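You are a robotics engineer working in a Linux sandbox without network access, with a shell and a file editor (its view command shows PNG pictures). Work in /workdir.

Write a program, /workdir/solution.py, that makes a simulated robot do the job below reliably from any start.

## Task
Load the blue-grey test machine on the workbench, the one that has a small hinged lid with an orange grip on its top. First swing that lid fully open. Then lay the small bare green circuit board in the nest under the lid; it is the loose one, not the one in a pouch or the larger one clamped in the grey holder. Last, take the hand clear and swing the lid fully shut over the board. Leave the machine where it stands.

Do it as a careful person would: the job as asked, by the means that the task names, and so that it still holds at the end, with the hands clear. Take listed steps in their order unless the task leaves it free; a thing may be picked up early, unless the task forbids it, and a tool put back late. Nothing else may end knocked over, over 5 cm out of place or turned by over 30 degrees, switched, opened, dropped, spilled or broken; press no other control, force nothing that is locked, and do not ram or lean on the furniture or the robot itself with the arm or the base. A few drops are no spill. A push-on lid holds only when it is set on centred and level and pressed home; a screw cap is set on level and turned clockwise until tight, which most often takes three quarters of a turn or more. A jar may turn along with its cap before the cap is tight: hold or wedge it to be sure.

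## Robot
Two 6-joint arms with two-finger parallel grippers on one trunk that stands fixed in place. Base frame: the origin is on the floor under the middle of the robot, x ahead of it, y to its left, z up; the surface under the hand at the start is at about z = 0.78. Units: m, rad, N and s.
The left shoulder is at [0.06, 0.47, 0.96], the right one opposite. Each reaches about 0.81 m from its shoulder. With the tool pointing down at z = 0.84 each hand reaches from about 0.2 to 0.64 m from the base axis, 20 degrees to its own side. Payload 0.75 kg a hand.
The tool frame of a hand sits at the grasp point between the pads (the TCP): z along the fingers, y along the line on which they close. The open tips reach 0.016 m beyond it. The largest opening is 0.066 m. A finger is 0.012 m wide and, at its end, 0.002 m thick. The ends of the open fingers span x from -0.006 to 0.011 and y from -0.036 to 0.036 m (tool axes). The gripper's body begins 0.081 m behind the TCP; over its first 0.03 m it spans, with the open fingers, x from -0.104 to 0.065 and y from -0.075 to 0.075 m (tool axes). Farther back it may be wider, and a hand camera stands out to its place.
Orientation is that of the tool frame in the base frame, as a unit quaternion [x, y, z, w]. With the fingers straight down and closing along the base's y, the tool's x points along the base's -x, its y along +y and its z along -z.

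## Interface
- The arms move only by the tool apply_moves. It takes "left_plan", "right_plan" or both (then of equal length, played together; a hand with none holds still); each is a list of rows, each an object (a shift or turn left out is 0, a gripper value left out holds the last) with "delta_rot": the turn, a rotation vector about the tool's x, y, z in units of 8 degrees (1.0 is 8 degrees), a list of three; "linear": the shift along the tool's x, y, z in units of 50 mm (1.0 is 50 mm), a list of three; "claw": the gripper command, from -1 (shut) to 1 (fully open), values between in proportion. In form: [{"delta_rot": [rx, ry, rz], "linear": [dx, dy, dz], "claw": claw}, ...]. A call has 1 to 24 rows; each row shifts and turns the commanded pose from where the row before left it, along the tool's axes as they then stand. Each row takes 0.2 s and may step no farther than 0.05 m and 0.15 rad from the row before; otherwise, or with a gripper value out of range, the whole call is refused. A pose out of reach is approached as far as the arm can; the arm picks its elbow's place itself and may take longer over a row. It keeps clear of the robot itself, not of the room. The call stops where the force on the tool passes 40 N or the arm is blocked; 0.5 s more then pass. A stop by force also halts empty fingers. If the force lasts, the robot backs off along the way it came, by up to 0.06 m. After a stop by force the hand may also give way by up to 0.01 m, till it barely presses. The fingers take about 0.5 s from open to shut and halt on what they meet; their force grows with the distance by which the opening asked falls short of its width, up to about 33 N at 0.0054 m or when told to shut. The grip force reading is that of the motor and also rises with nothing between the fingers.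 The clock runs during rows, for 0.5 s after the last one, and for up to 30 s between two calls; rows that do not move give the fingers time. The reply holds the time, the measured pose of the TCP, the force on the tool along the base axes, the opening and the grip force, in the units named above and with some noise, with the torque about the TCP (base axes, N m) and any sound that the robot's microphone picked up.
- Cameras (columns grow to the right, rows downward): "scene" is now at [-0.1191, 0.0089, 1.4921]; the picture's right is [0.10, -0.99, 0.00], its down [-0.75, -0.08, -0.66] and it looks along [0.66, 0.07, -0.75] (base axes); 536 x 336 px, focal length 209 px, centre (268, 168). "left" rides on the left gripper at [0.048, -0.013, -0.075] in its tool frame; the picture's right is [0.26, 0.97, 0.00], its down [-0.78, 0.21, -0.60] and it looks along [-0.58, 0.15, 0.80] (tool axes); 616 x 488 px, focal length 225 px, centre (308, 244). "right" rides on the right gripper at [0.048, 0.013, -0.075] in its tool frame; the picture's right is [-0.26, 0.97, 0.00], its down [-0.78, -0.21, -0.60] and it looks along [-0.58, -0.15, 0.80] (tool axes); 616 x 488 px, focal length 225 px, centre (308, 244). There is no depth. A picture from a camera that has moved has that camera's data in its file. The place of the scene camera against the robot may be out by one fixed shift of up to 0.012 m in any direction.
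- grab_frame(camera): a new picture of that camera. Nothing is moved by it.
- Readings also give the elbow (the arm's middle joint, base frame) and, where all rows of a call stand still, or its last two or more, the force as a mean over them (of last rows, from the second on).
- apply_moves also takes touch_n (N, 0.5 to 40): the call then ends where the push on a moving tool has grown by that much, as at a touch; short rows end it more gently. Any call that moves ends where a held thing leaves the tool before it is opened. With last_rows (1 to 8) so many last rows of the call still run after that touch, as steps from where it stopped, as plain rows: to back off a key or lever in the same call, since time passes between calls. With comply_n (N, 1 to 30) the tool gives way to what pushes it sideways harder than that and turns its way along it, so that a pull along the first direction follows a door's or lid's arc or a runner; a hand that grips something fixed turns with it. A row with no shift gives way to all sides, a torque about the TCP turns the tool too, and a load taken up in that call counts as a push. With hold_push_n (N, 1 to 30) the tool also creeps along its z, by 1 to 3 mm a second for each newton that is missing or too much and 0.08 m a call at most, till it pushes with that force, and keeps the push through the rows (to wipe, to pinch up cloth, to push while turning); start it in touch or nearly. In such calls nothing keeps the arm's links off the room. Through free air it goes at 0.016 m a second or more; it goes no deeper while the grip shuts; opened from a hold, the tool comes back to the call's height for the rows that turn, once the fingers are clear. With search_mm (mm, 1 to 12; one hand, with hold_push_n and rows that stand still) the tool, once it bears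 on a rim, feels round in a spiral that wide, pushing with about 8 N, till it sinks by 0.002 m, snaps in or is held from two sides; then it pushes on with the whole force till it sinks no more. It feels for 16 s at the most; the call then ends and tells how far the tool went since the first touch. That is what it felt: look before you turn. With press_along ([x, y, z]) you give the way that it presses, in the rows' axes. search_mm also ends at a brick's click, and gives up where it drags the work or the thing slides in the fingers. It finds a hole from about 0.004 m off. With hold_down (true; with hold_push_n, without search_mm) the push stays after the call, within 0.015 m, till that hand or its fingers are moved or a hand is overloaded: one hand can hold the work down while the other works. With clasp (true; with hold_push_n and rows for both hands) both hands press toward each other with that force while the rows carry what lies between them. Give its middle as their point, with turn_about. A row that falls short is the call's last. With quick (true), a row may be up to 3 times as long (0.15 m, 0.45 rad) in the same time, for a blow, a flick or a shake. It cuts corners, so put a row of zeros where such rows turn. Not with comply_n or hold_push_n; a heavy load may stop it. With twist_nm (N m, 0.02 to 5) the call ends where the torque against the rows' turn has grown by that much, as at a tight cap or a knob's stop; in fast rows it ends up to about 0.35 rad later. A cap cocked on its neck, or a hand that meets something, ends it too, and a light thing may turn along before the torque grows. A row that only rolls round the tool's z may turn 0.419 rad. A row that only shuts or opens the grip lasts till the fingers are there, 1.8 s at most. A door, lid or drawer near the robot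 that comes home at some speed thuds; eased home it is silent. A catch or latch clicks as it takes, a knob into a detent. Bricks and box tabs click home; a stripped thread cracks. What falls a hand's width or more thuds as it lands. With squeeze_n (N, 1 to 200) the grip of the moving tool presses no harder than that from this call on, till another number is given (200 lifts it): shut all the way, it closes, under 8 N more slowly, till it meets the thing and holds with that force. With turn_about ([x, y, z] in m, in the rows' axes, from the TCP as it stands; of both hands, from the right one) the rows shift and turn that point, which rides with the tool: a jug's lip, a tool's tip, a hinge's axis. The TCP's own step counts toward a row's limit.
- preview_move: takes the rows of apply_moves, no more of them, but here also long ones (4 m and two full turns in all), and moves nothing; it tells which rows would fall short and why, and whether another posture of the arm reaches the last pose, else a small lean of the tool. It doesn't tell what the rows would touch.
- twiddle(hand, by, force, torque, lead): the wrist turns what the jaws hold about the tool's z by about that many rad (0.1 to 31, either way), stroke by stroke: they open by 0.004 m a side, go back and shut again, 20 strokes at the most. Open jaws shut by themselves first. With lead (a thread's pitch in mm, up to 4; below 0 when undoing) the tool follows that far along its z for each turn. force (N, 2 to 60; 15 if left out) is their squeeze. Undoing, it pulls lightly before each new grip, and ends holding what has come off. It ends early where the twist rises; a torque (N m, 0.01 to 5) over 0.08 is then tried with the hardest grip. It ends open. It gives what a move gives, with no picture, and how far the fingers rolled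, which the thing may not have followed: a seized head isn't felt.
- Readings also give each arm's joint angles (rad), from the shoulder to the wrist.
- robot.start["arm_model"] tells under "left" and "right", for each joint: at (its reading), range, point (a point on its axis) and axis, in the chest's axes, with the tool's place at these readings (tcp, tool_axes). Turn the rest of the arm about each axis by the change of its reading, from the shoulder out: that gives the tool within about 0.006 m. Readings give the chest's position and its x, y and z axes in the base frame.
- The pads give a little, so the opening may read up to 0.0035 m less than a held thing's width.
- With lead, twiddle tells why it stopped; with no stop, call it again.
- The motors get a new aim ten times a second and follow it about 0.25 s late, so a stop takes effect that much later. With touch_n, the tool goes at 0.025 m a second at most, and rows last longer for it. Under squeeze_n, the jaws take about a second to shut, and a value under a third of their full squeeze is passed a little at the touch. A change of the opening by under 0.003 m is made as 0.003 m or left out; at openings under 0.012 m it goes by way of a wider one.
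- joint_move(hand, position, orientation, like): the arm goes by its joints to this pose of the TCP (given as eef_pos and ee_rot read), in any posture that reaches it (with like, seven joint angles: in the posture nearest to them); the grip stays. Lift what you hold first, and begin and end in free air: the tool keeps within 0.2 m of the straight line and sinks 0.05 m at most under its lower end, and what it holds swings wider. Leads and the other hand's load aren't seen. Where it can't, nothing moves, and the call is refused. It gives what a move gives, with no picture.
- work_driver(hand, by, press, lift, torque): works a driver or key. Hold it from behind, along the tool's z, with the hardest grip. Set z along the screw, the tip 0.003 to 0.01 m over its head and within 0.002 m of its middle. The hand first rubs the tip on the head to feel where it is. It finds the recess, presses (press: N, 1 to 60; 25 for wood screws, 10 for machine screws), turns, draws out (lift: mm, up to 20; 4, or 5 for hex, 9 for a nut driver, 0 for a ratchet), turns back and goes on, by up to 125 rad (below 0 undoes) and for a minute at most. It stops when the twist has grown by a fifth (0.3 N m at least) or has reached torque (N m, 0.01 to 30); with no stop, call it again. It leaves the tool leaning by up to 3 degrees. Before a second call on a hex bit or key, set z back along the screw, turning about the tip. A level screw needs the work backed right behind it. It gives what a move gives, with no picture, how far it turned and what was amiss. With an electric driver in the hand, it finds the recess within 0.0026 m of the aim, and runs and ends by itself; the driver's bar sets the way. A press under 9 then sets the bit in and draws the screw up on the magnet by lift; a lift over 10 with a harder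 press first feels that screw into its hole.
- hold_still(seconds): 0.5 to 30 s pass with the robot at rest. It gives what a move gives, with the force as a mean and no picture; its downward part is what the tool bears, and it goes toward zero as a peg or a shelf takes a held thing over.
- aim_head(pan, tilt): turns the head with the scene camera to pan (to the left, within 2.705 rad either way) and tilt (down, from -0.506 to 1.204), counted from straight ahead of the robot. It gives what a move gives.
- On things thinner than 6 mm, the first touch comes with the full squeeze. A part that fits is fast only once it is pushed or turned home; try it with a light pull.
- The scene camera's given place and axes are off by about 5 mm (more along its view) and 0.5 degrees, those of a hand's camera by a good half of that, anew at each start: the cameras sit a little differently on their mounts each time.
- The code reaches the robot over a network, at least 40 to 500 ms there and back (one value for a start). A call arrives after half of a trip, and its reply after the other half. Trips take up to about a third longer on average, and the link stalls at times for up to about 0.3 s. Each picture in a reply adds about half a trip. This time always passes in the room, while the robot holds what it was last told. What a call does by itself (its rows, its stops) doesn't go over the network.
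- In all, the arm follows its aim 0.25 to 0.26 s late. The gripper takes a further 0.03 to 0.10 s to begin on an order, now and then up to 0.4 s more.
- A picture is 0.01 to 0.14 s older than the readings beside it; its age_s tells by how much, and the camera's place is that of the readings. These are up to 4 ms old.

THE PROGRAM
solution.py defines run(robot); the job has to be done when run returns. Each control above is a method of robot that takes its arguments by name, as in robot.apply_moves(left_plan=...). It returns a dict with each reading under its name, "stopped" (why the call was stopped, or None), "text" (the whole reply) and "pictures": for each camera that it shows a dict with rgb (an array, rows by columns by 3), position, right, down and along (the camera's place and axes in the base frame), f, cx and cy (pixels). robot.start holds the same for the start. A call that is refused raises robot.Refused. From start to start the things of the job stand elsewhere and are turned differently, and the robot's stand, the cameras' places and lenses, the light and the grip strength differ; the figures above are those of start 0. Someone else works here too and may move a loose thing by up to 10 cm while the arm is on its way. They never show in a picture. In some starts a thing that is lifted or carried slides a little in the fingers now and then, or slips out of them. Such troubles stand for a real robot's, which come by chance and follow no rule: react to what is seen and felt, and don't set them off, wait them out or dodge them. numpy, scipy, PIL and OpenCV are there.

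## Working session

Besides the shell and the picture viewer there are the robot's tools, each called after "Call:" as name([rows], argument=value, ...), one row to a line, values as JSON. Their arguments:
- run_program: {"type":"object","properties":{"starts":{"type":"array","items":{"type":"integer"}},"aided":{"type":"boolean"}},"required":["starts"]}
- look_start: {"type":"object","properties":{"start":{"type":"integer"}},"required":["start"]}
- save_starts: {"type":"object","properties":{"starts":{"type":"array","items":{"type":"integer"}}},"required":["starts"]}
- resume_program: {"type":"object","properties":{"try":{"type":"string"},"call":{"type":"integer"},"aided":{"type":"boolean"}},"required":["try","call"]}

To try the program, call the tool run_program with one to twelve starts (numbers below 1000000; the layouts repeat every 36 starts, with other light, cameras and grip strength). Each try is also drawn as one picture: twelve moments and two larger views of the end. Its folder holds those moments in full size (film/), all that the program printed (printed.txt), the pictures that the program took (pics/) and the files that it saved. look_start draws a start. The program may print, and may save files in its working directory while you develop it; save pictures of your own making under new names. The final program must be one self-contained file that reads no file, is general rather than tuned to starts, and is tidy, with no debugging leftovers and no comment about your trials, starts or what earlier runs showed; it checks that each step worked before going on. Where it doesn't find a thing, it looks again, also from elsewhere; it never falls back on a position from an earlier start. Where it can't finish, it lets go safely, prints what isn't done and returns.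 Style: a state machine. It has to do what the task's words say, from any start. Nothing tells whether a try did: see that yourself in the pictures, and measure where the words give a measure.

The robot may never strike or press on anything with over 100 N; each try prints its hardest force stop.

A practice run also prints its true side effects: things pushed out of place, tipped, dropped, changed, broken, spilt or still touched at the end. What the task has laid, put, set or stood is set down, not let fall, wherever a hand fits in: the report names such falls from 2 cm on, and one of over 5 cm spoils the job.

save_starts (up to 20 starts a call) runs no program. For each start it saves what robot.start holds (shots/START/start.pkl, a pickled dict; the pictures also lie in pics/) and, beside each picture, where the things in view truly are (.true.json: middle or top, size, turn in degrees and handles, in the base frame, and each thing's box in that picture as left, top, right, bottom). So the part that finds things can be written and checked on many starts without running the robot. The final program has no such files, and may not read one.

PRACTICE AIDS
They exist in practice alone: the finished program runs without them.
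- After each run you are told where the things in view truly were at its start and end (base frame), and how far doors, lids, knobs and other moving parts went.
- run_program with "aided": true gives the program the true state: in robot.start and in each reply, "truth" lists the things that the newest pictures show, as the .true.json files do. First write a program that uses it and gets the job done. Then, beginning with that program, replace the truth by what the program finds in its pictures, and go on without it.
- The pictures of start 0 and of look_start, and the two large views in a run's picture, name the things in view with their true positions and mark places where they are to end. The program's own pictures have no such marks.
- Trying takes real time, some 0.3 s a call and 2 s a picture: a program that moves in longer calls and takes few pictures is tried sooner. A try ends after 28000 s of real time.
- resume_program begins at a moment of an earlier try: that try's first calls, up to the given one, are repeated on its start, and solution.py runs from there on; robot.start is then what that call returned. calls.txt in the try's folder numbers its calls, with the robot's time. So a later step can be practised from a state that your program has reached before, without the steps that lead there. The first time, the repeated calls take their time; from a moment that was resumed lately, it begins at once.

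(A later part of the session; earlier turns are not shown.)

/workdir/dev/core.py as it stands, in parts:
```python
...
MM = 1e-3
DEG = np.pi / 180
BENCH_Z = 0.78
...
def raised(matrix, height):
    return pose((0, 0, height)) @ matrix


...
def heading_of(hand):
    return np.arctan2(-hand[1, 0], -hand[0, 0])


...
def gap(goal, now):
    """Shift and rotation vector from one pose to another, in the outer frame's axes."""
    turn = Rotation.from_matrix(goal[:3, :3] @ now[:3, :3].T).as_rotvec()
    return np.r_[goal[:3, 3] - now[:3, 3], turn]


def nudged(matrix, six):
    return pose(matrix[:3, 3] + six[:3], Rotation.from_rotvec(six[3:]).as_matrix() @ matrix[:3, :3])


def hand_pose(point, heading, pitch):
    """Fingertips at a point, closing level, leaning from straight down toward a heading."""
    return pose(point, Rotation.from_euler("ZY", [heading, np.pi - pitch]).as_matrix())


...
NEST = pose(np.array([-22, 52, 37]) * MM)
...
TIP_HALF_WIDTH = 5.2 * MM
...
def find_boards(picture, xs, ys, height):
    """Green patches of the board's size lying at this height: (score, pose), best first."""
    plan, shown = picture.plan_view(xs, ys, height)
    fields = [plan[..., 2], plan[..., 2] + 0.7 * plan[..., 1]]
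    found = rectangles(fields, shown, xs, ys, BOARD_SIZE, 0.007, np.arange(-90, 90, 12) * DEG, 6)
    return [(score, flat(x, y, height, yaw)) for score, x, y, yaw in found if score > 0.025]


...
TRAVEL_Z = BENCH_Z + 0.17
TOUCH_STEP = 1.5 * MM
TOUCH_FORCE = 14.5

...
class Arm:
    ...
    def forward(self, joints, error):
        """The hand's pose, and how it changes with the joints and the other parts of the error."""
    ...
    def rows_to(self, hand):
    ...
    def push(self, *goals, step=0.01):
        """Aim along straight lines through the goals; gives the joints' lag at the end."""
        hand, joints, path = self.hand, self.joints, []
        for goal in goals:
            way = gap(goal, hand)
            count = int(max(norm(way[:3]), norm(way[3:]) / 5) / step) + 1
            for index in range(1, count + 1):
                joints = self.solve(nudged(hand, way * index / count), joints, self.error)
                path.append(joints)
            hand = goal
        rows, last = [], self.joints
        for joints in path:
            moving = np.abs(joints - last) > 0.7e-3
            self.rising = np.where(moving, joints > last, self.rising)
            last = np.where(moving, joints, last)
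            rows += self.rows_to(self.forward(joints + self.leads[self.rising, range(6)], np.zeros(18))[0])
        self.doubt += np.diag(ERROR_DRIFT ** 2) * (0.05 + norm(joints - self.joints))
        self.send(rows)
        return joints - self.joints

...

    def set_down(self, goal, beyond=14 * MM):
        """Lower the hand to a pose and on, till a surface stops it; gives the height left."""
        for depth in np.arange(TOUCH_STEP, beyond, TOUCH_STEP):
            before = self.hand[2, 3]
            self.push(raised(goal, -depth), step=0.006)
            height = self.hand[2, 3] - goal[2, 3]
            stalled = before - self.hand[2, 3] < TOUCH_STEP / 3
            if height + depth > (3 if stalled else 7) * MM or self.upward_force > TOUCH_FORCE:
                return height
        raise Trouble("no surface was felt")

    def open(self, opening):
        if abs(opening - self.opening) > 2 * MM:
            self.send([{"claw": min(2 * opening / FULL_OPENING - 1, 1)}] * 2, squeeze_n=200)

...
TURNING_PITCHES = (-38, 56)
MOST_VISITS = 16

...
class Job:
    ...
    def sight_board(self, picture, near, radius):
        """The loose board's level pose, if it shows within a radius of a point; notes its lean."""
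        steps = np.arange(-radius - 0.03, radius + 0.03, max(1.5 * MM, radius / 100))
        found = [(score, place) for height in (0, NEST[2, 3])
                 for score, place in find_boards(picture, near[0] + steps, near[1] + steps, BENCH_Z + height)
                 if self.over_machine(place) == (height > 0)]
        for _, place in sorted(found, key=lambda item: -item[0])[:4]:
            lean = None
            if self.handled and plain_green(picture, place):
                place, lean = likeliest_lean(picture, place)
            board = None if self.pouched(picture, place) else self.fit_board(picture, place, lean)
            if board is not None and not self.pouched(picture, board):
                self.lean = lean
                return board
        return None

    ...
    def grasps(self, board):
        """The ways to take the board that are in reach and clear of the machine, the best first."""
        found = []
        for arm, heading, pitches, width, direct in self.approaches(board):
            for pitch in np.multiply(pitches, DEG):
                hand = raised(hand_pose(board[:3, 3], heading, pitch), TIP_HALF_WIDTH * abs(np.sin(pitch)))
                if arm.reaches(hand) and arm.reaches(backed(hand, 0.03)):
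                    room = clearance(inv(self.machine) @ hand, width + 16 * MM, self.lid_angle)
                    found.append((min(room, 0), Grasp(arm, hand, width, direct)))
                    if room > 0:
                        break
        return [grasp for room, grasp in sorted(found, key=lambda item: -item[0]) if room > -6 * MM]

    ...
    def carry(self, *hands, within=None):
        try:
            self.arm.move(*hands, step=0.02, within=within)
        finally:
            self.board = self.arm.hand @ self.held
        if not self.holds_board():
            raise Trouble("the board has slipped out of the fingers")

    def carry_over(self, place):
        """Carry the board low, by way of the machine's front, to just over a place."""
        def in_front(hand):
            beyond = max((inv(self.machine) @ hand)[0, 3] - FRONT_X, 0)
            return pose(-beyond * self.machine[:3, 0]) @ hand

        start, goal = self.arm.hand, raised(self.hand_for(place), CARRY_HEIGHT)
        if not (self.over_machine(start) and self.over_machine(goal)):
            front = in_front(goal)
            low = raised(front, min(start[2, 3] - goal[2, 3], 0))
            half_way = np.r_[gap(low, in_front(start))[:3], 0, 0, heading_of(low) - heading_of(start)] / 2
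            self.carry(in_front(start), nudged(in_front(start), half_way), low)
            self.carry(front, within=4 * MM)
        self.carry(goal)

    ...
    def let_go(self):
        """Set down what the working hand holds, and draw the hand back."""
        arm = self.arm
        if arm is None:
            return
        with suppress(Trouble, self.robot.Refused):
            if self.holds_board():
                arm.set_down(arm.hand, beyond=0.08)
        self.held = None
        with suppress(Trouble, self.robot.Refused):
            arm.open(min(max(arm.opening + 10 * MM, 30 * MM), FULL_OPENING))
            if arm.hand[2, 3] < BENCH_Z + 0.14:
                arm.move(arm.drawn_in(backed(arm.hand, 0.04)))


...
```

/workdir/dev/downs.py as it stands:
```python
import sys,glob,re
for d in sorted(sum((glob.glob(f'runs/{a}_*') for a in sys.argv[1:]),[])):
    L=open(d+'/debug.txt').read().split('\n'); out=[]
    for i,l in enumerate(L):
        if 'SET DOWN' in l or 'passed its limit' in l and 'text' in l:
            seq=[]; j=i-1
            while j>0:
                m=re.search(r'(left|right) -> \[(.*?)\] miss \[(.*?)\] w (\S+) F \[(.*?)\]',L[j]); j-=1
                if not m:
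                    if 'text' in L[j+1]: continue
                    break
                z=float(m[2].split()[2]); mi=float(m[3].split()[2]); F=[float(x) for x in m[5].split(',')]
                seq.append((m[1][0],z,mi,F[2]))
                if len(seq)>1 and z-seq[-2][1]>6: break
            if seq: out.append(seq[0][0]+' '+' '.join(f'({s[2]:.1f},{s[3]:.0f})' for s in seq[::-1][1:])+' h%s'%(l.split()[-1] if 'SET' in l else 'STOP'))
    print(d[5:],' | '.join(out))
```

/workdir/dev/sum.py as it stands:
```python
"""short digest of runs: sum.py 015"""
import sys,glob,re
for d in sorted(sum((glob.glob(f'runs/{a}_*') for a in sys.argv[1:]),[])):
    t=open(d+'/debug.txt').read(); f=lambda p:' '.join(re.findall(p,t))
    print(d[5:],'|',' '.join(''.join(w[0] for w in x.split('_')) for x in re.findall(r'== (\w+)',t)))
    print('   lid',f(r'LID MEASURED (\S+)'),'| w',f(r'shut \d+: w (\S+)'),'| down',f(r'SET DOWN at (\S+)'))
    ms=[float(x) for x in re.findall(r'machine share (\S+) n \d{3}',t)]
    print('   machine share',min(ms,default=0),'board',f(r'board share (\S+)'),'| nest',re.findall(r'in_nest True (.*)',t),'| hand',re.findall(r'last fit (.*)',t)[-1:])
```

Call:
run_program(starts=[85,95,94,87,69,44,60,72])

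```text
start 85: the program ran to its end; ended at 257 s after 130 calls; force stops 0; side effects: none; picture: runs/021_start85/film.png
truly, at the start (base frame, m): tester lid middle [0.399, 0.002, 0.84], turned to -0.0 degrees (shut 0.0, open 95.0); radio module middle [0.292, -0.264, 0.785], turned -52.0 degrees; tester nest top [0.408, 0.002, 0.817], turned -90.0 degrees; tester pressure plate middle [0.408, 0.002, 0.826], slid to -0.0 (shut 0.0, open 0.012); flash button middle [0.378, -0.108, 0.816], slid to -0.0 (shut 0.0, open 0.002); tester power switch middle [0.428, -0.122, 0.828], turned to -0.0 degrees (shut 0.0, open 50.0); test button middle [0.378, -0.068, 0.816], slid to -0.0 (shut 0.0, open 0.002); voltage dial middle [0.43, -0.072, 0.823], turned to 0.0 degrees (shut 0.0, open 270.0); module tester middle [0.43, -0.05, 0.818], turned -90.0 degrees; relay module middle [0.55, 0.05, 0.789], turned -102.0 degrees; relay module middle [0.56, 0.11, 0.789], turned -85.0 degrees; clock module middle [0.38, -0.35, 0.785], turned -70.0 degrees; unsealed pouch middle [0.565, -0.23, 0.786], turned -92.0 degrees; breadboard middle [0.575, -0.153, 0.784], turned -83.0 degrees; wifi board multipack middle [0.601, 0.269, 0.791], turned -90.0 degrees; unsealed pouch middle [0.565, -0.32, 0.786], turned -87.0 degrees
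truly, at the end (base frame, m): tester lid middle [0.399, 0.001, 0.84], turned to 0.0 degrees (shut 0.0, open 95.0); radio module middle [0.412, -0.001, 0.822], turned -91.0 degrees; tester nest top [0.408, 0.001, 0.817], turned -90.0 degrees; clock module middle [0.38, -0.35, 0.785], turned -70.0 degrees; flash button middle [0.378, -0.108, 0.816], slid to -0.0 (shut 0.0, open 0.002); tester power switch middle [0.428, -0.123, 0.828], turned to -0.0 degrees (shut 0.0, open 50.0); test button middle [0.378, -0.068, 0.816], slid to -0.0 (shut 0.0, open 0.002); unsealed pouch middle [0.565, -0.32, 0.786], turned -87.0 degrees; voltage dial middle [0.43, -0.073, 0.823], turned to 0.0 degrees (shut 0.0, open 270.0); index card middle [0.54, -0.43, 0.78], turned -87.0 degrees; motor multipack middle [0.572, 0.394, 0.793], turned -90.0 degrees; unsealed pouch middle [0.565, -0.23, 0.786], turned -92.0 degrees; tester pressure plate middle [0.408, 0.001, 0.829], slid to 0.0029 (shut 0.0, open 0.012); wifi board multipack middle [0.601, 0.269, 0.791], turned -90.0 degrees; module tester middle [0.43, -0.051, 0.818], turned -90.0 degrees; solvent tray middle [0.52, -0.564, 0.79], turned -90.0 degrees
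truly, parts that move: tester lid turns from 0 (shut) to 95 (open) degrees: -0 at the start, -0 to 95 on the way, 0 at the end; tester pressure plate slides from 0 (shut) to 12 (open) mm: -0 at the start, -0 to 2.9 on the way, 2.9 at the end; flash button slides from 0 (shut) to 2 (open) mm: -0 at the start, -0 to -0 on the way, -0 at the end; tester power switch turns from 0 (shut) to 50 (open) degrees: -0 at the start, -0 to -0 on the way, -0 at the end; test button slides from 0 (shut) to 2 (open) mm: -0 at the start, -0 to -0 on the way, -0 at the end; voltage dial turns from 0 (shut) to 270 (open) degrees: 0 at the start, 0 to 0 on the way, 0 at the end
PICK_BOARD: the board is not where it was
PASS_BOARD: the right arm was stopped: stopped in row 8 (right hand): the held thing left the tool; the commanded pose is now the measured one
Done.

start 95: the program ran to its end; ended at 150 s after 93 calls; force stops 0; side effects: none; picture: runs/021_start95/film.png
truly, at the start (base frame, m): tester lid middle [0.399, 0.052, 0.84], turned to -0.0 degrees (shut 0.0, open 95.0); radio module middle [0.287, -0.258, 0.785], turned 134.0 degrees; tester nest top [0.408, 0.052, 0.817], turned -90.0 degrees; tester pressure plate middle [0.408, 0.052, 0.826], slid to -0.0 (shut 0.0, open 0.012); flash button middle [0.378, -0.058, 0.816], slid to -0.0 (shut 0.0, open 0.002); tester power switch middle [0.428, -0.072, 0.828], turned to -0.0 degrees (shut 0.0, open 50.0); test button middle [0.378, -0.018, 0.816], slid to -0.0 (shut 0.0, open 0.002); voltage dial middle [0.43, -0.022, 0.823], turned to 0.0 degrees (shut 0.0, open 270.0); module tester middle [0.43, 0.0, 0.818], turned -90.0 degrees; clock module middle [0.38, -0.3, 0.785], turned -70.0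 degrees; relay module middle [0.55, 0.1, 0.789], turned -102.0 degrees; relay module middle [0.56, 0.16, 0.789], turned -85.0 degrees; unsealed pouch middle [0.565, -0.18, 0.786], turned -92.0 degrees; breadboard middle [0.575, -0.103, 0.784], turned -83.0 degrees; unsealed pouch middle [0.565, -0.27, 0.786], turned -87.0 degrees; module tester cord middle [0.632, -0.036, 0.809]
truly, at the end (base frame, m): tester lid middle [0.399, 0.054, 0.84], turned to 0.0 degrees (shut 0.0, open 95.0); radio module middle [0.411, 0.052, 0.822], turned 89.0 degrees; tester nest top [0.409, 0.053, 0.817], turned -91.0 degrees; clock module middle [0.38, -0.3, 0.785], turned -70.0 degrees; flash button middle [0.377, -0.056, 0.816], slid to -0.0 (shut 0.0, open 0.002); tester power switch middle [0.427, -0.071, 0.828], turned to -0.0 degrees (shut 0.0, open 50.0); tester pressure plate middle [0.409, 0.053, 0.829], slid to 0.0029 (shut 0.0, open 0.012); index card middle [0.54, -0.38, 0.78], turned -87.0 degrees; unsealed pouch middle [0.565, -0.27, 0.786], turned -87.0 degrees; test button middle [0.378, -0.016, 0.816], slid to -0.0 (shut 0.0, open 0.002); solvent tray middle [0.52, -0.514, 0.79], turned -90.0 degrees; unsealed pouch middle [0.565, -0.18, 0.786], turned -92.0 degrees; voltage dial middle [0.43, -0.021, 0.823], turned to 0.0 degrees (shut 0.0, open 270.0); motor multipack middle [0.572, 0.444, 0.793], turned -90.0 degrees; wifi board multipack middle [0.601, 0.319, 0.791], turned -90.0 degrees; relay module middle [0.56, 0.16, 0.789], turned -85.0 degrees
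truly, parts that move: tester lid turns from 0 (shut) to 95 (open) degrees: -0 at the start, -0 to 95 on the way, 0 at the end; tester pressure plate slides from 0 (shut) to 12 (open) mm: -0 at the start, -0 to 2.9 on the way, 2.9 at the end; flash button slides from 0 (shut) to 2 (open) mm: -0 at the start, -0 to -0 on the way, -0 at the end; tester power switch turns from 0 (shut) to 50 (open) degrees: -0 at the start, -0 to -0 on the way, -0 at the end; test button slides from 0 (shut) to 2 (open) mm: -0 at the start, -0 to -0 on the way, -0 at the end; voltage dial turns from 0 (shut) to 270 (open) degrees: 0 at the start, 0 to 0 on the way, 0 at the end
Done.

start 94: the program ran to its end; ended at 192 s after 95 calls; force stops 0; side effects: none; picture: runs/021_start94/film.png
truly, at the start (base frame, m): tester lid middle [0.399, 0.052, 0.84], turned to -0.0 degrees (shut 0.0, open 95.0); radio module middle [0.31, -0.244, 0.785], turned -85.0 degrees; tester nest top [0.408, 0.052, 0.817], turned -90.0 degrees; flash button middle [0.378, -0.058, 0.816], slid to -0.0 (shut 0.0, open 0.002); tester power switch middle [0.428, -0.072, 0.828], turned to -0.0 degrees (shut 0.0, open 50.0); test button middle [0.378, -0.018, 0.816], slid to -0.0 (shut 0.0, open 0.002); voltage dial middle [0.43, -0.022, 0.823], turned to 0.0 degrees (shut 0.0, open 270.0); tester pressure plate middle [0.408, 0.052, 0.826], slid to -0.0 (shut 0.0, open 0.012); module tester middle [0.43, 0.0, 0.818], turned -90.0 degrees; clock module middle [0.38, -0.3, 0.785], turned -70.0 degrees; unsealed pouch middle [0.565, -0.18, 0.786], turned -92.0 degrees; breadboard middle [0.575, -0.103, 0.784], turned -83.0 degrees; unsealed pouch middle [0.565, -0.27, 0.786],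 turned -87.0 degrees; relay module middle [0.55, 0.1, 0.789], turned -102.0 degrees; module tester cord middle [0.632, -0.036, 0.809]; index card middle [0.54, -0.38, 0.78], turned -87.0 degrees
truly, at the end (base frame, m): tester lid middle [0.399, 0.052, 0.84], turned to 0.0 degrees (shut 0.0, open 95.0); radio module middle [0.41, 0.049, 0.822], turned -91.0 degrees; tester nest top [0.408, 0.052, 0.817], turned -90.0 degrees; clock module middle [0.38, -0.3, 0.785], turned -70.0 degrees; flash button middle [0.378, -0.058, 0.816], slid to -0.0 (shut 0.0, open 0.002); tester power switch middle [0.428, -0.072, 0.828], turned to -0.0 degrees (shut 0.0, open 50.0); tester pressure plate middle [0.408, 0.052, 0.829], slid to 0.0029 (shut 0.0, open 0.012); index card middle [0.54, -0.38, 0.78], turned -87.0 degrees; unsealed pouch middle [0.565, -0.27, 0.786], turned -87.0 degrees; test button middle [0.378, -0.018, 0.816], slid to -0.0 (shut 0.0, open 0.002); solvent tray middle [0.52, -0.514, 0.79], turned -90.0 degrees; motor multipack middle [0.572, 0.444, 0.793], turned -90.0 degrees; voltage dial middle [0.43, -0.022, 0.823], turned to 0.0 degrees (shut 0.0, open 270.0); unsealed pouch middle [0.565, -0.18, 0.786], turned -92.0 degrees; wifi board multipack middle [0.601, 0.319, 0.791], turned -90.0 degrees; relay module middle [0.56, 0.16, 0.789], turned -85.0 degrees
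truly, parts that move: tester lid turns from 0 (shut) to 95 (open) degrees: -0 at the start, -0 to 95 on the way, 0 at the end; flash button slides from 0 (shut) to 2 (open) mm: -0 at the start, -0 to -0 on the way, -0 at the end; tester power switch turns from 0 (shut) to 50 (open) degrees: -0 at the start, -0 to -0 on the way, -0 at the end; test button slides from 0 (shut) to 2 (open) mm: -0 at the start, -0 to -0 on the way, -0 at the end; voltage dial turns from 0 (shut) to 270 (open) degrees: 0 at the start, 0 to 0 on the way, 0 at the end; tester pressure plate slides from 0 (shut) to 12 (open) mm: -0 at the start, -0 to 2.9 on the way, 2.9 at the end
Done.

start 87: the program ran to its end; ended at 176 s after 94 calls; force stops 0; side effects: none; picture: runs/021_start87/film.png
truly, at the start (base frame, m): tester lid middle [0.449, 0.052, 0.84], turned to -0.0 degrees (shut 0.0, open 95.0); radio module middle [0.503, -0.172, 0.785], turned -155.0 degrees; tester nest top [0.458, 0.052, 0.817], turned -90.0 degrees; flash button middle [0.428, -0.058, 0.816], slid to -0.0 (shut 0.0, open 0.002); test button middle [0.428, -0.018, 0.816], slid to -0.0 (shut 0.0, open 0.002); tester pressure plate middle [0.458, 0.052, 0.826], slid to -0.0 (shut 0.0, open 0.012); voltage dial middle [0.48, -0.022, 0.823], turned to 0.0 degrees (shut 0.0, open 270.0); module tester middle [0.48, 0.0, 0.818], turned -90.0 degrees; clock module middle [0.43, -0.3, 0.785], turned -70.0 degrees; relay module middle [0.61, 0.16, 0.789], turned -85.0 degrees; relay module middle [0.6, 0.1, 0.789], turned -102.0 degrees; unsealed pouch middle [0.615, -0.18, 0.786], turned -92.0 degrees; breadboard middle [0.625, -0.103, 0.784], turned -83.0 degrees; wifi board multipack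 middle [0.651, 0.319, 0.791], turned -90.0 degrees; unsealed pouch middle [0.615, -0.27, 0.786], turned -87.0 degrees; module tester cord middle [0.682, -0.036, 0.809]
truly, at the end (base frame, m): tester lid middle [0.448, 0.053, 0.84], turned to 0.0 degrees (shut 0.0, open 95.0); radio module middle [0.459, 0.051, 0.822], turned 89.0 degrees; tester nest top [0.457, 0.053, 0.817], turned -90.0 degrees; clock module middle [0.43, -0.3, 0.785], turned -70.0 degrees; flash button middle [0.427, -0.057, 0.816], slid to -0.0 (shut 0.0, open 0.002); tester power switch middle [0.477, -0.071, 0.828], turned to -0.0 degrees (shut 0.0, open 50.0); tester pressure plate middle [0.457, 0.053, 0.829], slid to 0.0029 (shut 0.0, open 0.012); test button middle [0.427, -0.017, 0.816], slid to -0.0 (shut 0.0, open 0.002); index card middle [0.59, -0.38, 0.78], turned -87.0 degrees; unsealed pouch middle [0.615, -0.27, 0.786], turned -87.0 degrees; voltage dial middle [0.479, -0.021, 0.823], turned to 0.0 degrees (shut 0.0, open 270.0); solvent tray middle [0.57, -0.514, 0.79], turned -90.0 degrees; unsealed pouch middle [0.615, -0.18, 0.786], turned -92.0 degrees; motor multipack middle [0.622, 0.444, 0.793], turned -90.0 degrees; module tester middle [0.479, 0.001, 0.818], turned -90.0 degrees; wifi board multipack middle [0.651, 0.319, 0.791], turned -90.0 degrees
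truly, parts that move: tester lid turns from 0 (shut) to 95 (open) degrees: -0 at the start, -0 to 95 on the way, 0 at the end; flash button slides from 0 (shut) to 2 (open) mm: -0 at the start, -0 to -0 on the way, -0 at the end; test button slides from 0 (shut) to 2 (open) mm: -0 at the start, -0 to -0 on the way, -0 at the end; tester pressure plate slides from 0 (shut) to 12 (open) mm: -0 at the start, -0 to 2.9 on the way, 2.9 at the end; voltage dial turns from 0 (shut) to 270 (open) degrees: 0 at the start, 0 to 0 on the way, 0 at the end; tester power switch turns from 0 (shut) to 50 (open) degrees: -0 at the start, -0 to -0 on the way, -0 at the end; small carton flap turns from 0 (shut) to 88 (open) degrees: 0 at the start, 0 to 0 on the way, 0 at the end
Done.

start 69: the program ran to its end; ended at 162 s after 101 calls; force stops 0; side effects: none; picture: runs/021_start69/film.png
truly, at the start (base frame, m): tester lid middle [0.399, 0.052, 0.84], turned to -0.0 degrees (shut 0.0, open 95.0); radio module middle [0.37, -0.158, 0.785], turned -72.0 degrees; tester nest top [0.408, 0.052, 0.817], turned -90.0 degrees; flash button middle [0.378, -0.058, 0.816], slid to -0.0 (shut 0.0, open 0.002); tester power switch middle [0.428, -0.072, 0.828], turned to -0.0 degrees (shut 0.0, open 50.0); test button middle [0.378, -0.018, 0.816], slid to -0.0 (shut 0.0, open 0.002); voltage dial middle [0.43, -0.022, 0.823], turned to 0.0 degrees (shut 0.0, open 270.0); tester pressure plate middle [0.408, 0.052, 0.826], slid to -0.0 (shut 0.0, open 0.012); module tester middle [0.43, 0.0, 0.818], turned -90.0 degrees; clock module middle [0.38, -0.3, 0.785], turned -70.0 degrees; relay module middle [0.56, 0.16, 0.789], turned -85.0 degrees; relay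 module middle [0.55, 0.1, 0.789], turned -102.0 degrees; unsealed pouch middle [0.565, -0.18, 0.786], turned -92.0 degrees; breadboard middle [0.575, -0.103, 0.784], turned -83.0 degrees; wifi board multipack middle [0.601, 0.319, 0.791], turned -90.0 degrees; unsealed pouch middle [0.565, -0.27, 0.786], turned -87.0 degrees
truly, at the end (base frame, m): tester lid middle [0.4, 0.053, 0.84], turned to 0.0 degrees (shut 0.0, open 95.0); radio module middle [0.411, 0.051, 0.822], turned -91.0 degrees; tester nest top [0.409, 0.053, 0.817], turned -90.0 degrees; clock module middle [0.38, -0.3, 0.785], turned -70.0 degrees; flash button middle [0.378, -0.057, 0.816], slid to -0.0 (shut 0.0, open 0.002); tester pressure plate middle [0.409, 0.053, 0.829], slid to 0.0029 (shut 0.0, open 0.012); tester power switch middle [0.428, -0.071, 0.828], turned to -0.0 degrees (shut 0.0, open 50.0); index card middle [0.54, -0.38, 0.78], turned -87.0 degrees; unsealed pouch middle [0.565, -0.27, 0.786], turned -87.0 degrees; test button middle [0.378, -0.017, 0.816], slid to -0.0 (shut 0.0, open 0.002); solvent tray middle [0.52, -0.514, 0.79], turned -90.0 degrees; motor multipack middle [0.572, 0.444, 0.793], turned -90.0 degrees; wifi board multipack middle [0.601, 0.319, 0.791], turned -90.0 degrees; unsealed pouch middle [0.565, -0.18, 0.786], turned -92.0 degrees; voltage dial middle [0.43, -0.021, 0.823], turned to 0.0 degrees (shut 0.0, open 270.0); relay module middle [0.56, 0.16, 0.789], turned -85.0 degrees
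truly, parts that move: tester lid turns from 0 (shut) to 95 (open) degrees: -0 at the start, -0 to 95 on the way, 0 at the end; flash button slides from 0 (shut) to 2 (open) mm: -0 at the start, -0 to -0 on the way, -0 at the end; tester power switch turns from 0 (shut) to 50 (open) degrees: -0 at the start, -0 to -0 on the way, -0 at the end; test button slides from 0 (shut) to 2 (open) mm: -0 at the start, -0 to -0 on the way, -0 at the end; voltage dial turns from 0 (shut) to 270 (open) degrees: 0 at the start, 0 to 0 on the way, 0 at the end; tester pressure plate slides from 0 (shut) to 12 (open) mm: -0 at the start, -0 to 2.9 on the way, 2.9 at the end
Done.

start 44: the program ran to its end; ended at 165 s after 96 calls; force stops 0; side effects: none; picture: runs/021_start44/film.png
truly, at the start (base frame, m): tester lid middle [0.399, 0.102, 0.84], turned to -0.0 degrees (shut 0.0, open 95.0); radio module middle [0.443, -0.196, 0.785], turned 67.0 degrees; tester nest top [0.408, 0.102, 0.817], turned -90.0 degrees; tester power switch middle [0.428, -0.022, 0.828], turned to -0.0 degrees (shut 0.0, open 50.0); flash button middle [0.378, -0.008, 0.816], slid to -0.0 (shut 0.0, open 0.002); test button middle [0.378, 0.032, 0.816], slid to -0.0 (shut 0.0, open 0.002); voltage dial middle [0.43, 0.028, 0.823], turned to 0.0 degrees (shut 0.0, open 270.0); module tester middle [0.43, 0.05, 0.818], turned -90.0 degrees; tester pressure plate middle [0.408, 0.102, 0.826], slid to -0.0 (shut 0.0, open 0.012); clock module middle [0.38, -0.25, 0.785], turned -70.0 degrees; unsealed pouch middle [0.565, -0.13, 0.786], turned -92.0 degrees; breadboard middle [0.575, -0.053, 0.784], turned -83.0 degrees; unsealed pouch middle [0.565, -0.22, 0.786],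 turned -87.0 degrees; module tester cord middle [0.632, 0.014, 0.809]; relay module middle [0.55, 0.15, 0.789], turned -102.0 degrees; index card middle [0.54, -0.33, 0.78], turned -87.0 degrees
truly, at the end (base frame, m): tester lid middle [0.398, 0.103, 0.84], turned to -0.0 degrees (shut 0.0, open 95.0); tester nest top [0.408, 0.103, 0.817], turned -90.0 degrees; clock module middle [0.38, -0.25, 0.785], turned -70.0 degrees; tester pressure plate middle [0.408, 0.103, 0.829], slid to 0.0029 (shut 0.0, open 0.012); index card middle [0.54, -0.33, 0.78], turned -87.0 degrees; test button middle [0.377, 0.033, 0.816], slid to -0.0 (shut 0.0, open 0.002); solvent tray middle [0.52, -0.464, 0.79], turned -90.0 degrees; module tester middle [0.43, 0.051, 0.818], turned -90.0 degrees; unsealed pouch middle [0.565, -0.22, 0.786], turned -87.0 degrees; voltage dial middle [0.429, 0.029, 0.823], turned to 0.0 degrees (shut 0.0, open 270.0); flash button middle [0.377, -0.007, 0.816], slid to -0.0 (shut 0.0, open 0.002); relay module middle [0.56, 0.21, 0.789], turned -85.0 degrees; tester power switch middle [0.428, -0.021, 0.828], turned to -0.0 degrees (shut 0.0, open 50.0); wifi board multipack middle [0.601, 0.369, 0.791], turned -90.0 degrees; motor multipack middle [0.572, 0.494, 0.793], turned -90.0 degrees; clamped circuit board middle [0.6, -0.45, 0.796], turned -90.0 degrees
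truly, parts that move: tester lid turns from 0 (shut) to 95 (open) degrees: -0 at the start, -0 to 95 on the way, -0 at the end; tester power switch turns from 0 (shut) to 50 (open) degrees: -0 at the start, -0 to -0 on the way, -0 at the end; flash button slides from 0 (shut) to 2 (open) mm: -0 at the start, -0 to -0 on the way, -0 at the end; test button slides from 0 (shut) to 2 (open) mm: -0 at the start, -0 to -0 on the way, -0 at the end; voltage dial turns from 0 (shut) to 270 (open) degrees: 0 at the start, 0 to 0 on the way, 0 at the end; tester pressure plate slides from 0 (shut) to 12 (open) mm: -0 at the start, -0 to 2.9 on the way, 2.9 at the end; small carton flap turns from 0 (shut) to 88 (open) degrees: 0 at the start, 0 to 0 on the way, 0 at the end
Done.

start 60: the program ran to its end; ended at 181 s after 108 calls; force stops 0; side effects: none; picture: runs/021_start60/film.png
truly, at the start (base frame, m): tester lid middle [0.399, 0.102, 0.84], turned to -0.0 degrees (shut 0.0, open 95.0); radio module middle [0.39, -0.149, 0.785], turned -3.0 degrees; tester nest top [0.408, 0.102, 0.817], turned -90.0 degrees; flash button middle [0.378, -0.008, 0.816], slid to -0.0 (shut 0.0, open 0.002); test button middle [0.378, 0.032, 0.816], slid to -0.0 (shut 0.0, open 0.002); voltage dial middle [0.43, 0.028, 0.823], turned to 0.0 degrees (shut 0.0, open 270.0); clock module middle [0.38, -0.25, 0.785], turned -70.0 degrees; tester pressure plate middle [0.408, 0.102, 0.826], slid to -0.0 (shut 0.0, open 0.012); module tester middle [0.43, 0.05, 0.818], turned -90.0 degrees; unsealed pouch middle [0.565, -0.13, 0.786], turned -92.0 degrees; unsealed pouch middle [0.565, -0.22, 0.786], turned -87.0 degrees; breadboard middle [0.575, -0.053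, 0.784], turned -83.0 degrees; index card middle [0.54, -0.33, 0.78], turned -87.0 degrees; module tester cord middle [0.632, 0.014, 0.809]; relay module middle [0.55, 0.15, 0.789], turned -102.0 degrees; relay module middle [0.56, 0.21, 0.789], turned -85.0 degrees
truly, at the end (base frame, m): tester lid middle [0.398, 0.102, 0.84], turned to 0.0 degrees (shut 0.0, open 95.0); tester nest top [0.407, 0.102, 0.817], turned -90.0 degrees; clock module middle [0.38, -0.25, 0.785], turned -70.0 degrees; tester pressure plate middle [0.407, 0.102, 0.829], slid to 0.0029 (shut 0.0, open 0.012); index card middle [0.54, -0.33, 0.78], turned -87.0 degrees; solvent tray middle [0.52, -0.464, 0.79], turned -90.0 degrees; test button middle [0.377, 0.032, 0.816], slid to -0.0 (shut 0.0, open 0.002); unsealed pouch middle [0.565, -0.22, 0.786], turned -87.0 degrees; module tester middle [0.429, 0.051, 0.818], turned -90.0 degrees; voltage dial middle [0.429, 0.029, 0.823], turned to 0.0 degrees (shut 0.0, open 270.0); flash button middle [0.377, -0.008, 0.816], slid to -0.0 (shut 0.0, open 0.002); tester power switch middle [0.427, -0.021, 0.828], turned to -0.0 degrees (shut 0.0, open 50.0); relay module middle [0.56, 0.21, 0.789], turned -85.0 degrees; wifi board multipack middle [0.601, 0.369, 0.791], turned -90.0 degrees; motor multipack middle [0.572, 0.494, 0.793], turned -90.0 degrees; unsealed pouch middle [0.565, -0.13, 0.786], turned -92.0 degrees
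truly, parts that move: tester lid turns from 0 (shut) to 95 (open) degrees: -0 at the start, -0 to 95 on the way, 0 at the end; flash button slides from 0 (shut) to 2 (open) mm: -0 at the start, -0 to -0 on the way, -0 at the end; test button slides from 0 (shut) to 2 (open) mm: -0 at the start, -0 to -0 on the way, -0 at the end; voltage dial turns from 0 (shut) to 270 (open) degrees: 0 at the start, 0 to 0 on the way, 0 at the end; tester pressure plate slides from 0 (shut) to 12 (open) mm: -0 at the start, -0 to 2.9 on the way, 2.9 at the end; tester power switch turns from 0 (shut) to 50 (open) degrees: -0 at the start, -0 to -0 on the way, -0 at the end; sprung holder jaw slides from 0 (shut) to 10 (open) mm: -0.2 at the start, -0.2 to -0.2 on the way, -0.2 at the end; small carton flap turns from 0 (shut) to 88 (open) degrees: 0 at the start, 0 to 0 on the way, 0 at the end
PICK_BOARD: the board has moved
Done.

start 72: the program ran to its end; ended at 321 s after 201 calls; force stops 0; side effects: none; picture: runs/021_start72/film.png
truly, at the start (base frame, m): tester lid middle [0.399, 0.002, 0.84], turned to -0.0 degrees (shut 0.0, open 95.0); radio module middle [0.413, -0.278, 0.785], turned 110.0 degrees; tester nest top [0.408, 0.002, 0.817], turned -90.0 degrees; tester pressure plate middle [0.408, 0.002, 0.826], slid to -0.0 (shut 0.0, open 0.012); test button middle [0.378, -0.068, 0.816], slid to -0.0 (shut 0.0, open 0.002); voltage dial middle [0.43, -0.072, 0.823], turned to 0.0 degrees (shut 0.0, open 270.0); module tester middle [0.43, -0.05, 0.818], turned -90.0 degrees; flash button middle [0.378, -0.108, 0.816], slid to -0.0 (shut 0.0, open 0.002); relay module middle [0.56, 0.11, 0.789], turned -85.0 degrees; tester power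 switch middle [0.428, -0.122, 0.828], turned to -0.0 degrees (shut 0.0, open 50.0); relay module middle [0.55, 0.05, 0.789], turned -102.0 degrees; wifi board multipack middle [0.601, 0.269, 0.791], turned -90.0 degrees; clock module middle [0.38, -0.35, 0.785], turned -70.0 degrees; module tester cord middle [0.632, -0.086, 0.809]; motor multipack middle [0.572, 0.394, 0.793], turned -90.0 degrees; breadboard middle [0.575, -0.153, 0.784], turned -83.0 degrees
truly, at the end (base frame, m): tester lid middle [0.401, 0.004, 0.84], turned to 0.0 degrees (shut 0.0, open 95.0); radio module middle [0.413, 0.003, 0.822], turned 89.0 degrees; tester nest top [0.41, 0.004, 0.817], turned -91.0 degrees; clock module middle [0.38, -0.35, 0.785], turned -70.0 degrees; flash button middle [0.378, -0.105, 0.816], slid to -0.0 (shut 0.0, open 0.002); tester power switch middle [0.428, -0.12, 0.828], turned to -0.0 degrees (shut 0.0, open 50.0); test button middle [0.379, -0.065, 0.816], slid to -0.0 (shut 0.0, open 0.002); voltage dial middle [0.431, -0.07, 0.823], turned to 0.0 degrees (shut 0.0, open 270.0); unsealed pouch middle [0.565, -0.32, 0.786], turned -87.0 degrees; index card middle [0.54, -0.43, 0.78], turned -87.0 degrees; unsealed pouch middle [0.565, -0.23, 0.786], turned -92.0 degrees; motor multipack middle [0.572, 0.394, 0.793], turned -90.0 degrees; module tester middle [0.431, -0.048, 0.818], turned -91.0 degrees; tester pressure plate middle [0.41, 0.004, 0.829], slid to 0.0029 (shut 0.0, open 0.012); wifi board multipack middle [0.601, 0.269, 0.791], turned -90.0 degrees; solvent tray middle [0.52, -0.564, 0.79], turned -90.0 degrees
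truly, parts that move: tester lid turns from 0 (shut) to 95 (open) degrees: -0 at the start, -0 to 95 on the way, 0 at the end; tester pressure plate slides from 0 (shut) to 12 (open) mm: -0 at the start, -0 to 2.9 on the way, 2.9 at the end; test button slides from 0 (shut) to 2 (open) mm: -0 at the start, -0 to -0 on the way, -0 at the end; voltage dial turns from 0 (shut) to 270 (open) degrees: 0 at the start, 0 to 0 on the way, 0 at the end; flash button slides from 0 (shut) to 2 (open) mm: -0 at the start, -0 to -0 on the way, -0 at the end; tester power switch turns from 0 (shut) to 50 (open) degrees: -0 at the start, -0 to -0 on the way, -0 at the end; small carton flap turns from 0 (shut) to 88 (open) degrees: 0 at the start, 0 to 0 on the way, 0 at the end
PASS_BOARD: the right arm was stopped: stopped in row 14 (right hand): the held thing left the tool; the commanded pose is now the measured one
PASS_BOARD: the right arm was stopped: stopped in row 5 (right hand): the held thing left the tool; the commanded pose is now the measured one
PASS_BOARD: the right arm was stopped: stopped in row 8 (right hand): the held thing left the tool; the commanded pose is now the measured one
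PICK_BOARD: the left arm was stopped: stopped in row 3 (left hand): the held thing left the tool; the commanded pose is now the measured one
LAY_BOARD: the left arm was stopped: stopped in row 1 (left hand): the held thing left the tool; the commanded pose is now the measured one
Done.
```

```bash
cd /workdir; cp dev/core.py dev/core_v8.py; python3 dev/sum.py 021 | tail -3 | cut -c1-300; grep -B4 -A1 "_BOARD: the .* arm was stopped" runs/021_start72/debug.txt | grep -v text | cut -c1-130; grep -h "shut 14" runs/021_*/debug.txt | awk '{print $NF}' | tr '\n' ' '; python3 dev/downs.py 021 | cut -c1-200
```

```text
021_start95 | FM OL FB PB PB PB LB CN SL
   lid 0.1 0.3 95.2 95.2 95.0 95.1 0.2 | w 29.6 29.9 21.4 21.1 29.9 | down -0.8 -1.8 -0.4 -0.7
   machine share 0.71 board 0.98 0.99 0.95 0.91 0.94 0.95 | nest ['[ 2.1 -1.2  0.   0.   0.   0.4]'] | hand ['[-0.3 -0.2  0.5  0.3 -1.  -0.1] 0.88']
   [42] right shut 14: w 21.3 force 12.2
   [43 t76.3] right -> [ 431.1 -276.   802. ] miss [ 0.4  0.6 -2.1 -0.   0.1 -0. ] w 21.3 F [-1.8, -1.6, -10.5]
== PASS_BOARD call 43 t 76.3
PASS_BOARD: the right arm was stopped: stopped in row 14 (right hand): the held thing left the tool; the commanded pose is now the
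   [46 t82.6] right -> [ 322.5 -140.4  840. ] miss [ 1.4 -0.6  0.  -0.  -0.3  0.2] w 30.1 F [-1.3, -2.2, -9.8]
--
   [60] right shut 14: w 21.3 force 11.4
   [61 t107.0] right -> [ 320.1 -173.6  802. ] miss [ 0.9  0.5  1.2  0.3 -0.4 -0. ] w 21.3 F [-0.1, 0.5, -10.8]
== PASS_BOARD call 61 t 107.0
PASS_BOARD: the right arm was stopped: stopped in row 5 (right hand): the held thing left the tool; the commanded pose is now the 
   [64 t112.0] right -> [ 320.9 -107.4  841.6] miss [-0.6 -0.2 -1.4 -0.2  0.1 -0.2] w 30.1 F [-0.9, -3.0, -8.4]
--
   [78] right shut 14: w 21.3 force 11.8
   [79 t136.7] right -> [ 319.3 -137.7  802. ] miss [ 0.2  1.2 -0.4 -0.1  0.2  0.2] w 21.3 F [-2.0, -1.6, -9.9]
== PASS_BOARD call 79 t 136.7
PASS_BOARD: the right arm was stopped: stopped in row 8 (right hand): the held thing left the tool; the commanded pose is now the 
   [82 t142.2] right -> [321.2 -16.9 838.4] miss [-0.   0.3 -1.7 -0.3  0.   0.5] w 30.1 F [-1.3, -1.5, -8.2]
--
   [101 t172.0] left -> [316.  -52.5 777.4] miss [-2.  -2.2  3.  -0.2 -0.3 -0.3] w 38.1 F [3.2, -22.7, 13.9]
   SET DOWN at -1.5
   [102] left shut 14: w 21.3 force 11.7
PICK_BOARD: the left arm was stopped: stopped in row 3 (left hand): the held thing left the tool; the commanded pose is now the me
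   [105 t179.2] left -> [302.6 -59.1 843.3] miss [ 2.2 -0.   5.7 -0.7 -0.5  0. ] w 30.1 F [-1.0, 4.5, -7.3]
--
== LAY_BOARD call 127 t 217.2
   [128 t218.9] left -> [321.5   7.6 804.8] miss [-0.5  2.2 -0.9 -0.   0.   0.3] w 21.0 F [6.2, -19.7, -4.6]
   [129 t220.0] left -> [321.5   7.6 840.9] miss [ 0.4  0.5  1.3 -0.2  0.1 -0.1] w 22.0 F [-1.9, 3.6, -8.6]
LAY_BOARD: the left arm was stopped: stopped in row 1 (left hand): the held thing left the tool; the commanded pose is now the mea
   [132 t223.6] left -> [310.9   7.9 882. ] miss [-1.4 -2.9 -0.   0.  -0.3 -0.3] w 30.1 F [0.4, -2.2, -7.4]
13.2 13.2 12.3 13.4 11.8 12.0 12.2 11.4 11.8 11.7 11.9 13.2 12.6 12.2 12.4 12.4 11.5 12.0 13.0 12.9 12.2 12.3 021_start44 r (0.1,9) (1.3,6) (2.7,15) h-1.8 | r (-0.7,6) (0.9,3) (2.2,10) (3.7,11) h-2.3 | l (0.0,6) (1.5,7) (3.0,10) h-1.5 | l (0.4,8) (2.2,6) (3.6,5) h-0.9
021_start60 r (1.0,10) (2.5,13) (3.9,16) h-0.6 | r (0.8,4) (0.6,3) (2.1,8) (3.6,12) h-2.4 | l (0.7,7) (2.2,11) (3.7,14) h-0.8 | l (2.0,9) (3.2,10) h0.2
021_start69 r (1.1,9) (2.5,10) (3.9,14) h-0.6 | r (3.1,5) (2.4,2) (3.2,9) (4.7,9) h-1.3 | l (0.7,10) (2.2,12) (3.7,14) h-0.8 | l (1.5,12) (2.8,4) (4.0,12) h-0.5
021_start72 r (0.8,12) (2.3,13) (3.8,15) h-0.7 | r (1.3,6) (1.7,13) (3.2,16) h-1.3 | r (0.4,12) (1.9,14) (3.4,17) h-1.1 | l (-0.1,10) (1.5,6) (3.0,14) h-1.5 | l (0.5,4) (1.9,7) (3.4,11) h-1.1 | l (1.4
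021_start85 r (0.6,6) (1.3,10) (2.7,14) (4.1,18) h-1.9 | r (0.1,7) (1.3,12) (2.7,18) h-1.8 | r (3.1,10) (4.6,6) h1.6 | l (1.6,4) (1.9,8) (3.4,7) h-1.1 | l (1.8,9) (2.3,11) (3.8,7) h-0.7
021_start87 r (1.8,10) (3.3,12) h0.3 | r (0.9,8) (2.4,11) (3.8,13) h-0.7 | l (2.4,4) (2.0,8) (3.5,11) h-1.0 | l (1.7,6) (3.2,7) h0.2
021_start94 r (-0.2,5) (1.2,14) (2.7,16) h-1.8 | r (0.6,6) (1.9,10) (3.4,11) h-1.1 | l (1.2,4) (2.0,5) (3.5,9) h-1.0 | l (0.6,10) (1.9,5) (3.3,-4) h-1.2
021_start95 r (0.7,8) (2.2,16) h-0.8 | r (-0.3,9) (1.1,7) (2.6,14) (4.2,16) h-1.8 | l (1.0,6) (2.6,8) (4.1,11) h-0.4 | l (1.6,8) (2.7,5) (3.8,11) h-0.7
```

```bash
cd /workdir; python3 - <<'E'
s=open('dev/core.py').read()
def sub(a,b):
    global s
    assert s.count(a)==1,a
    s=s.replace(a,b)
sub("TOUCH_STEP = 1.5 * MM\n","")
sub("def set_down(self, goal, beyond=14 * MM):","def set_down(self, goal, beyond=14 * MM, step=1.5 * MM):")
sub("np.arange(TOUCH_STEP, beyond, TOUCH_STEP)","np.arange(step, beyond, step)")
sub("< TOUCH_STEP / 3","< step / 3")
sub("arm.set_down(arm.hand, beyond=0.08)","arm.set_down(arm.hand, beyond=0.08, step=3 * MM)")
sub("MOST_VISITS = 16","MOST_VISITS = 20")
sub("""        found = [(score, place) for height in (0, NEST[2, 3])
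                 for score, place in find_boards(picture, near[0] + steps, near[1] + steps, BENCH_Z + height)
""","""        xs, ys = near[0] + steps, near[1] + steps
        found = [(score, place) for height in (0, NEST[2, 3])
                 for score, place in find_boards(picture, xs, ys, BENCH_Z + height)
""")
sub("""            for pitch in np.multiply(pitches, DEG):
                hand = raised(hand_pose(board[:3, 3], heading, pitch), TIP_HALF_WIDTH * abs(np.sin(pitch)))
""","""            for pitch in np.multiply(pitches, DEG):
                lift = TIP_HALF_WIDTH * abs(np.sin(pitch))
                hand = raised(hand_pose(board[:3, 3], heading, pitch), lift)
""")
sub("""            rows += self.rows_to(self.forward(joints + self.leads[self.rising, range(6)], np.zeros(18))[0])
""","""            aim = joints + self.leads[self.rising, range(6)]
            rows += self.rows_to(self.forward(aim, np.zeros(18))[0])
""")
sub("""            half_way = np.r_[gap(low, in_front(start))[:3], 0, 0, heading_of(low) - heading_of(start)] / 2
            self.carry(in_front(start), nudged(in_front(start), half_way), low)
""","""            way = np.r_[gap(low, in_front(start))[:3], 0, 0, heading_of(low) - heading_of(start)]
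            self.carry(in_front(start), nudged(in_front(start), way / 2), low)
""")
open('dev/core.py','w').write(s)
E
cp dev/core.py dev/core_v9.py; cp dev/core.py solution.py; python3 -m py_compile solution.py; grep -n "#" solution.py | grep -v -- "-----"; grep -n -E "open\(|pickle|print|truth|import " solution.py | grep -v "\.open("; md5sum solution.py
```

```text
153:# The machine's frame: on the bench under its middle, x toward its display, y toward its nest.
171:# The lid's frame: on the hinge, with the machine's axes while the lid is shut.
181:GRIP_SHIFT = np.array([0, 0, 2.5]) * MM     # keeps the fingers off the plate when the lid stands open
183:# The board's frame: under its middle, x along its length.
187:# Face up, the board lies flat. Face down, it leans on its capacitor, uphill along its x or its y.
191:# The hand's frame: between the ends of the fingers, with the tool's axes.
204:# How the tones (brightness, blue against red, green) fall from a shade to the one behind it.
445:# How far a thing may be from its supposed pose, in its own axes.
543:# How far an aim must lie ahead of a joint for it to move down or up against friction and weight.
546:# A reading's error is made of offsets at the joints, in the base's axes and in the hand's axes.
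765:# A way to take the board; a direct one also serves to lay it in the nest, or to turn it face up.
796:        self.arm = None             # the arm at work
797:        self.loader = None          # the arm that works the lid and the nest
800:        self.board = None           # where the board is thought to lie, as a level pose
801:        self.lean = None            # how it leans from that pose, if it lies face down
802:        self.handled = False        # whether it has been in a hand, and so may have fallen
803:        self.held = None            # its pose in the hand, while it is held
805:        self.misses = 0             # picks that failed where it lies now
808:        self.undone = list(STEPS)   # the first state of each step that is still to do
1096:            # The grip creeps between the fingers, so the last of the way is measured by sight.
7:import itertools
8:from collections import Counter, namedtuple
9:from contextlib import suppress
10:from enum import Enum, auto
12:import cv2
13:import numpy as np
14:from numpy.linalg import inv, norm
15:from scipy.spatial import ConvexHull
16:from scipy.spatial.transform import Rotation
708:    def open(self, opening):
817:                print(f"{state.name}: {trouble}")
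824:        print("Not done: " + "; ".join(map(STEPS.get, self.undone)) + "." if self.undone else "Done.")
f22e8192405181402067f4a6d6680591  solution.py
```

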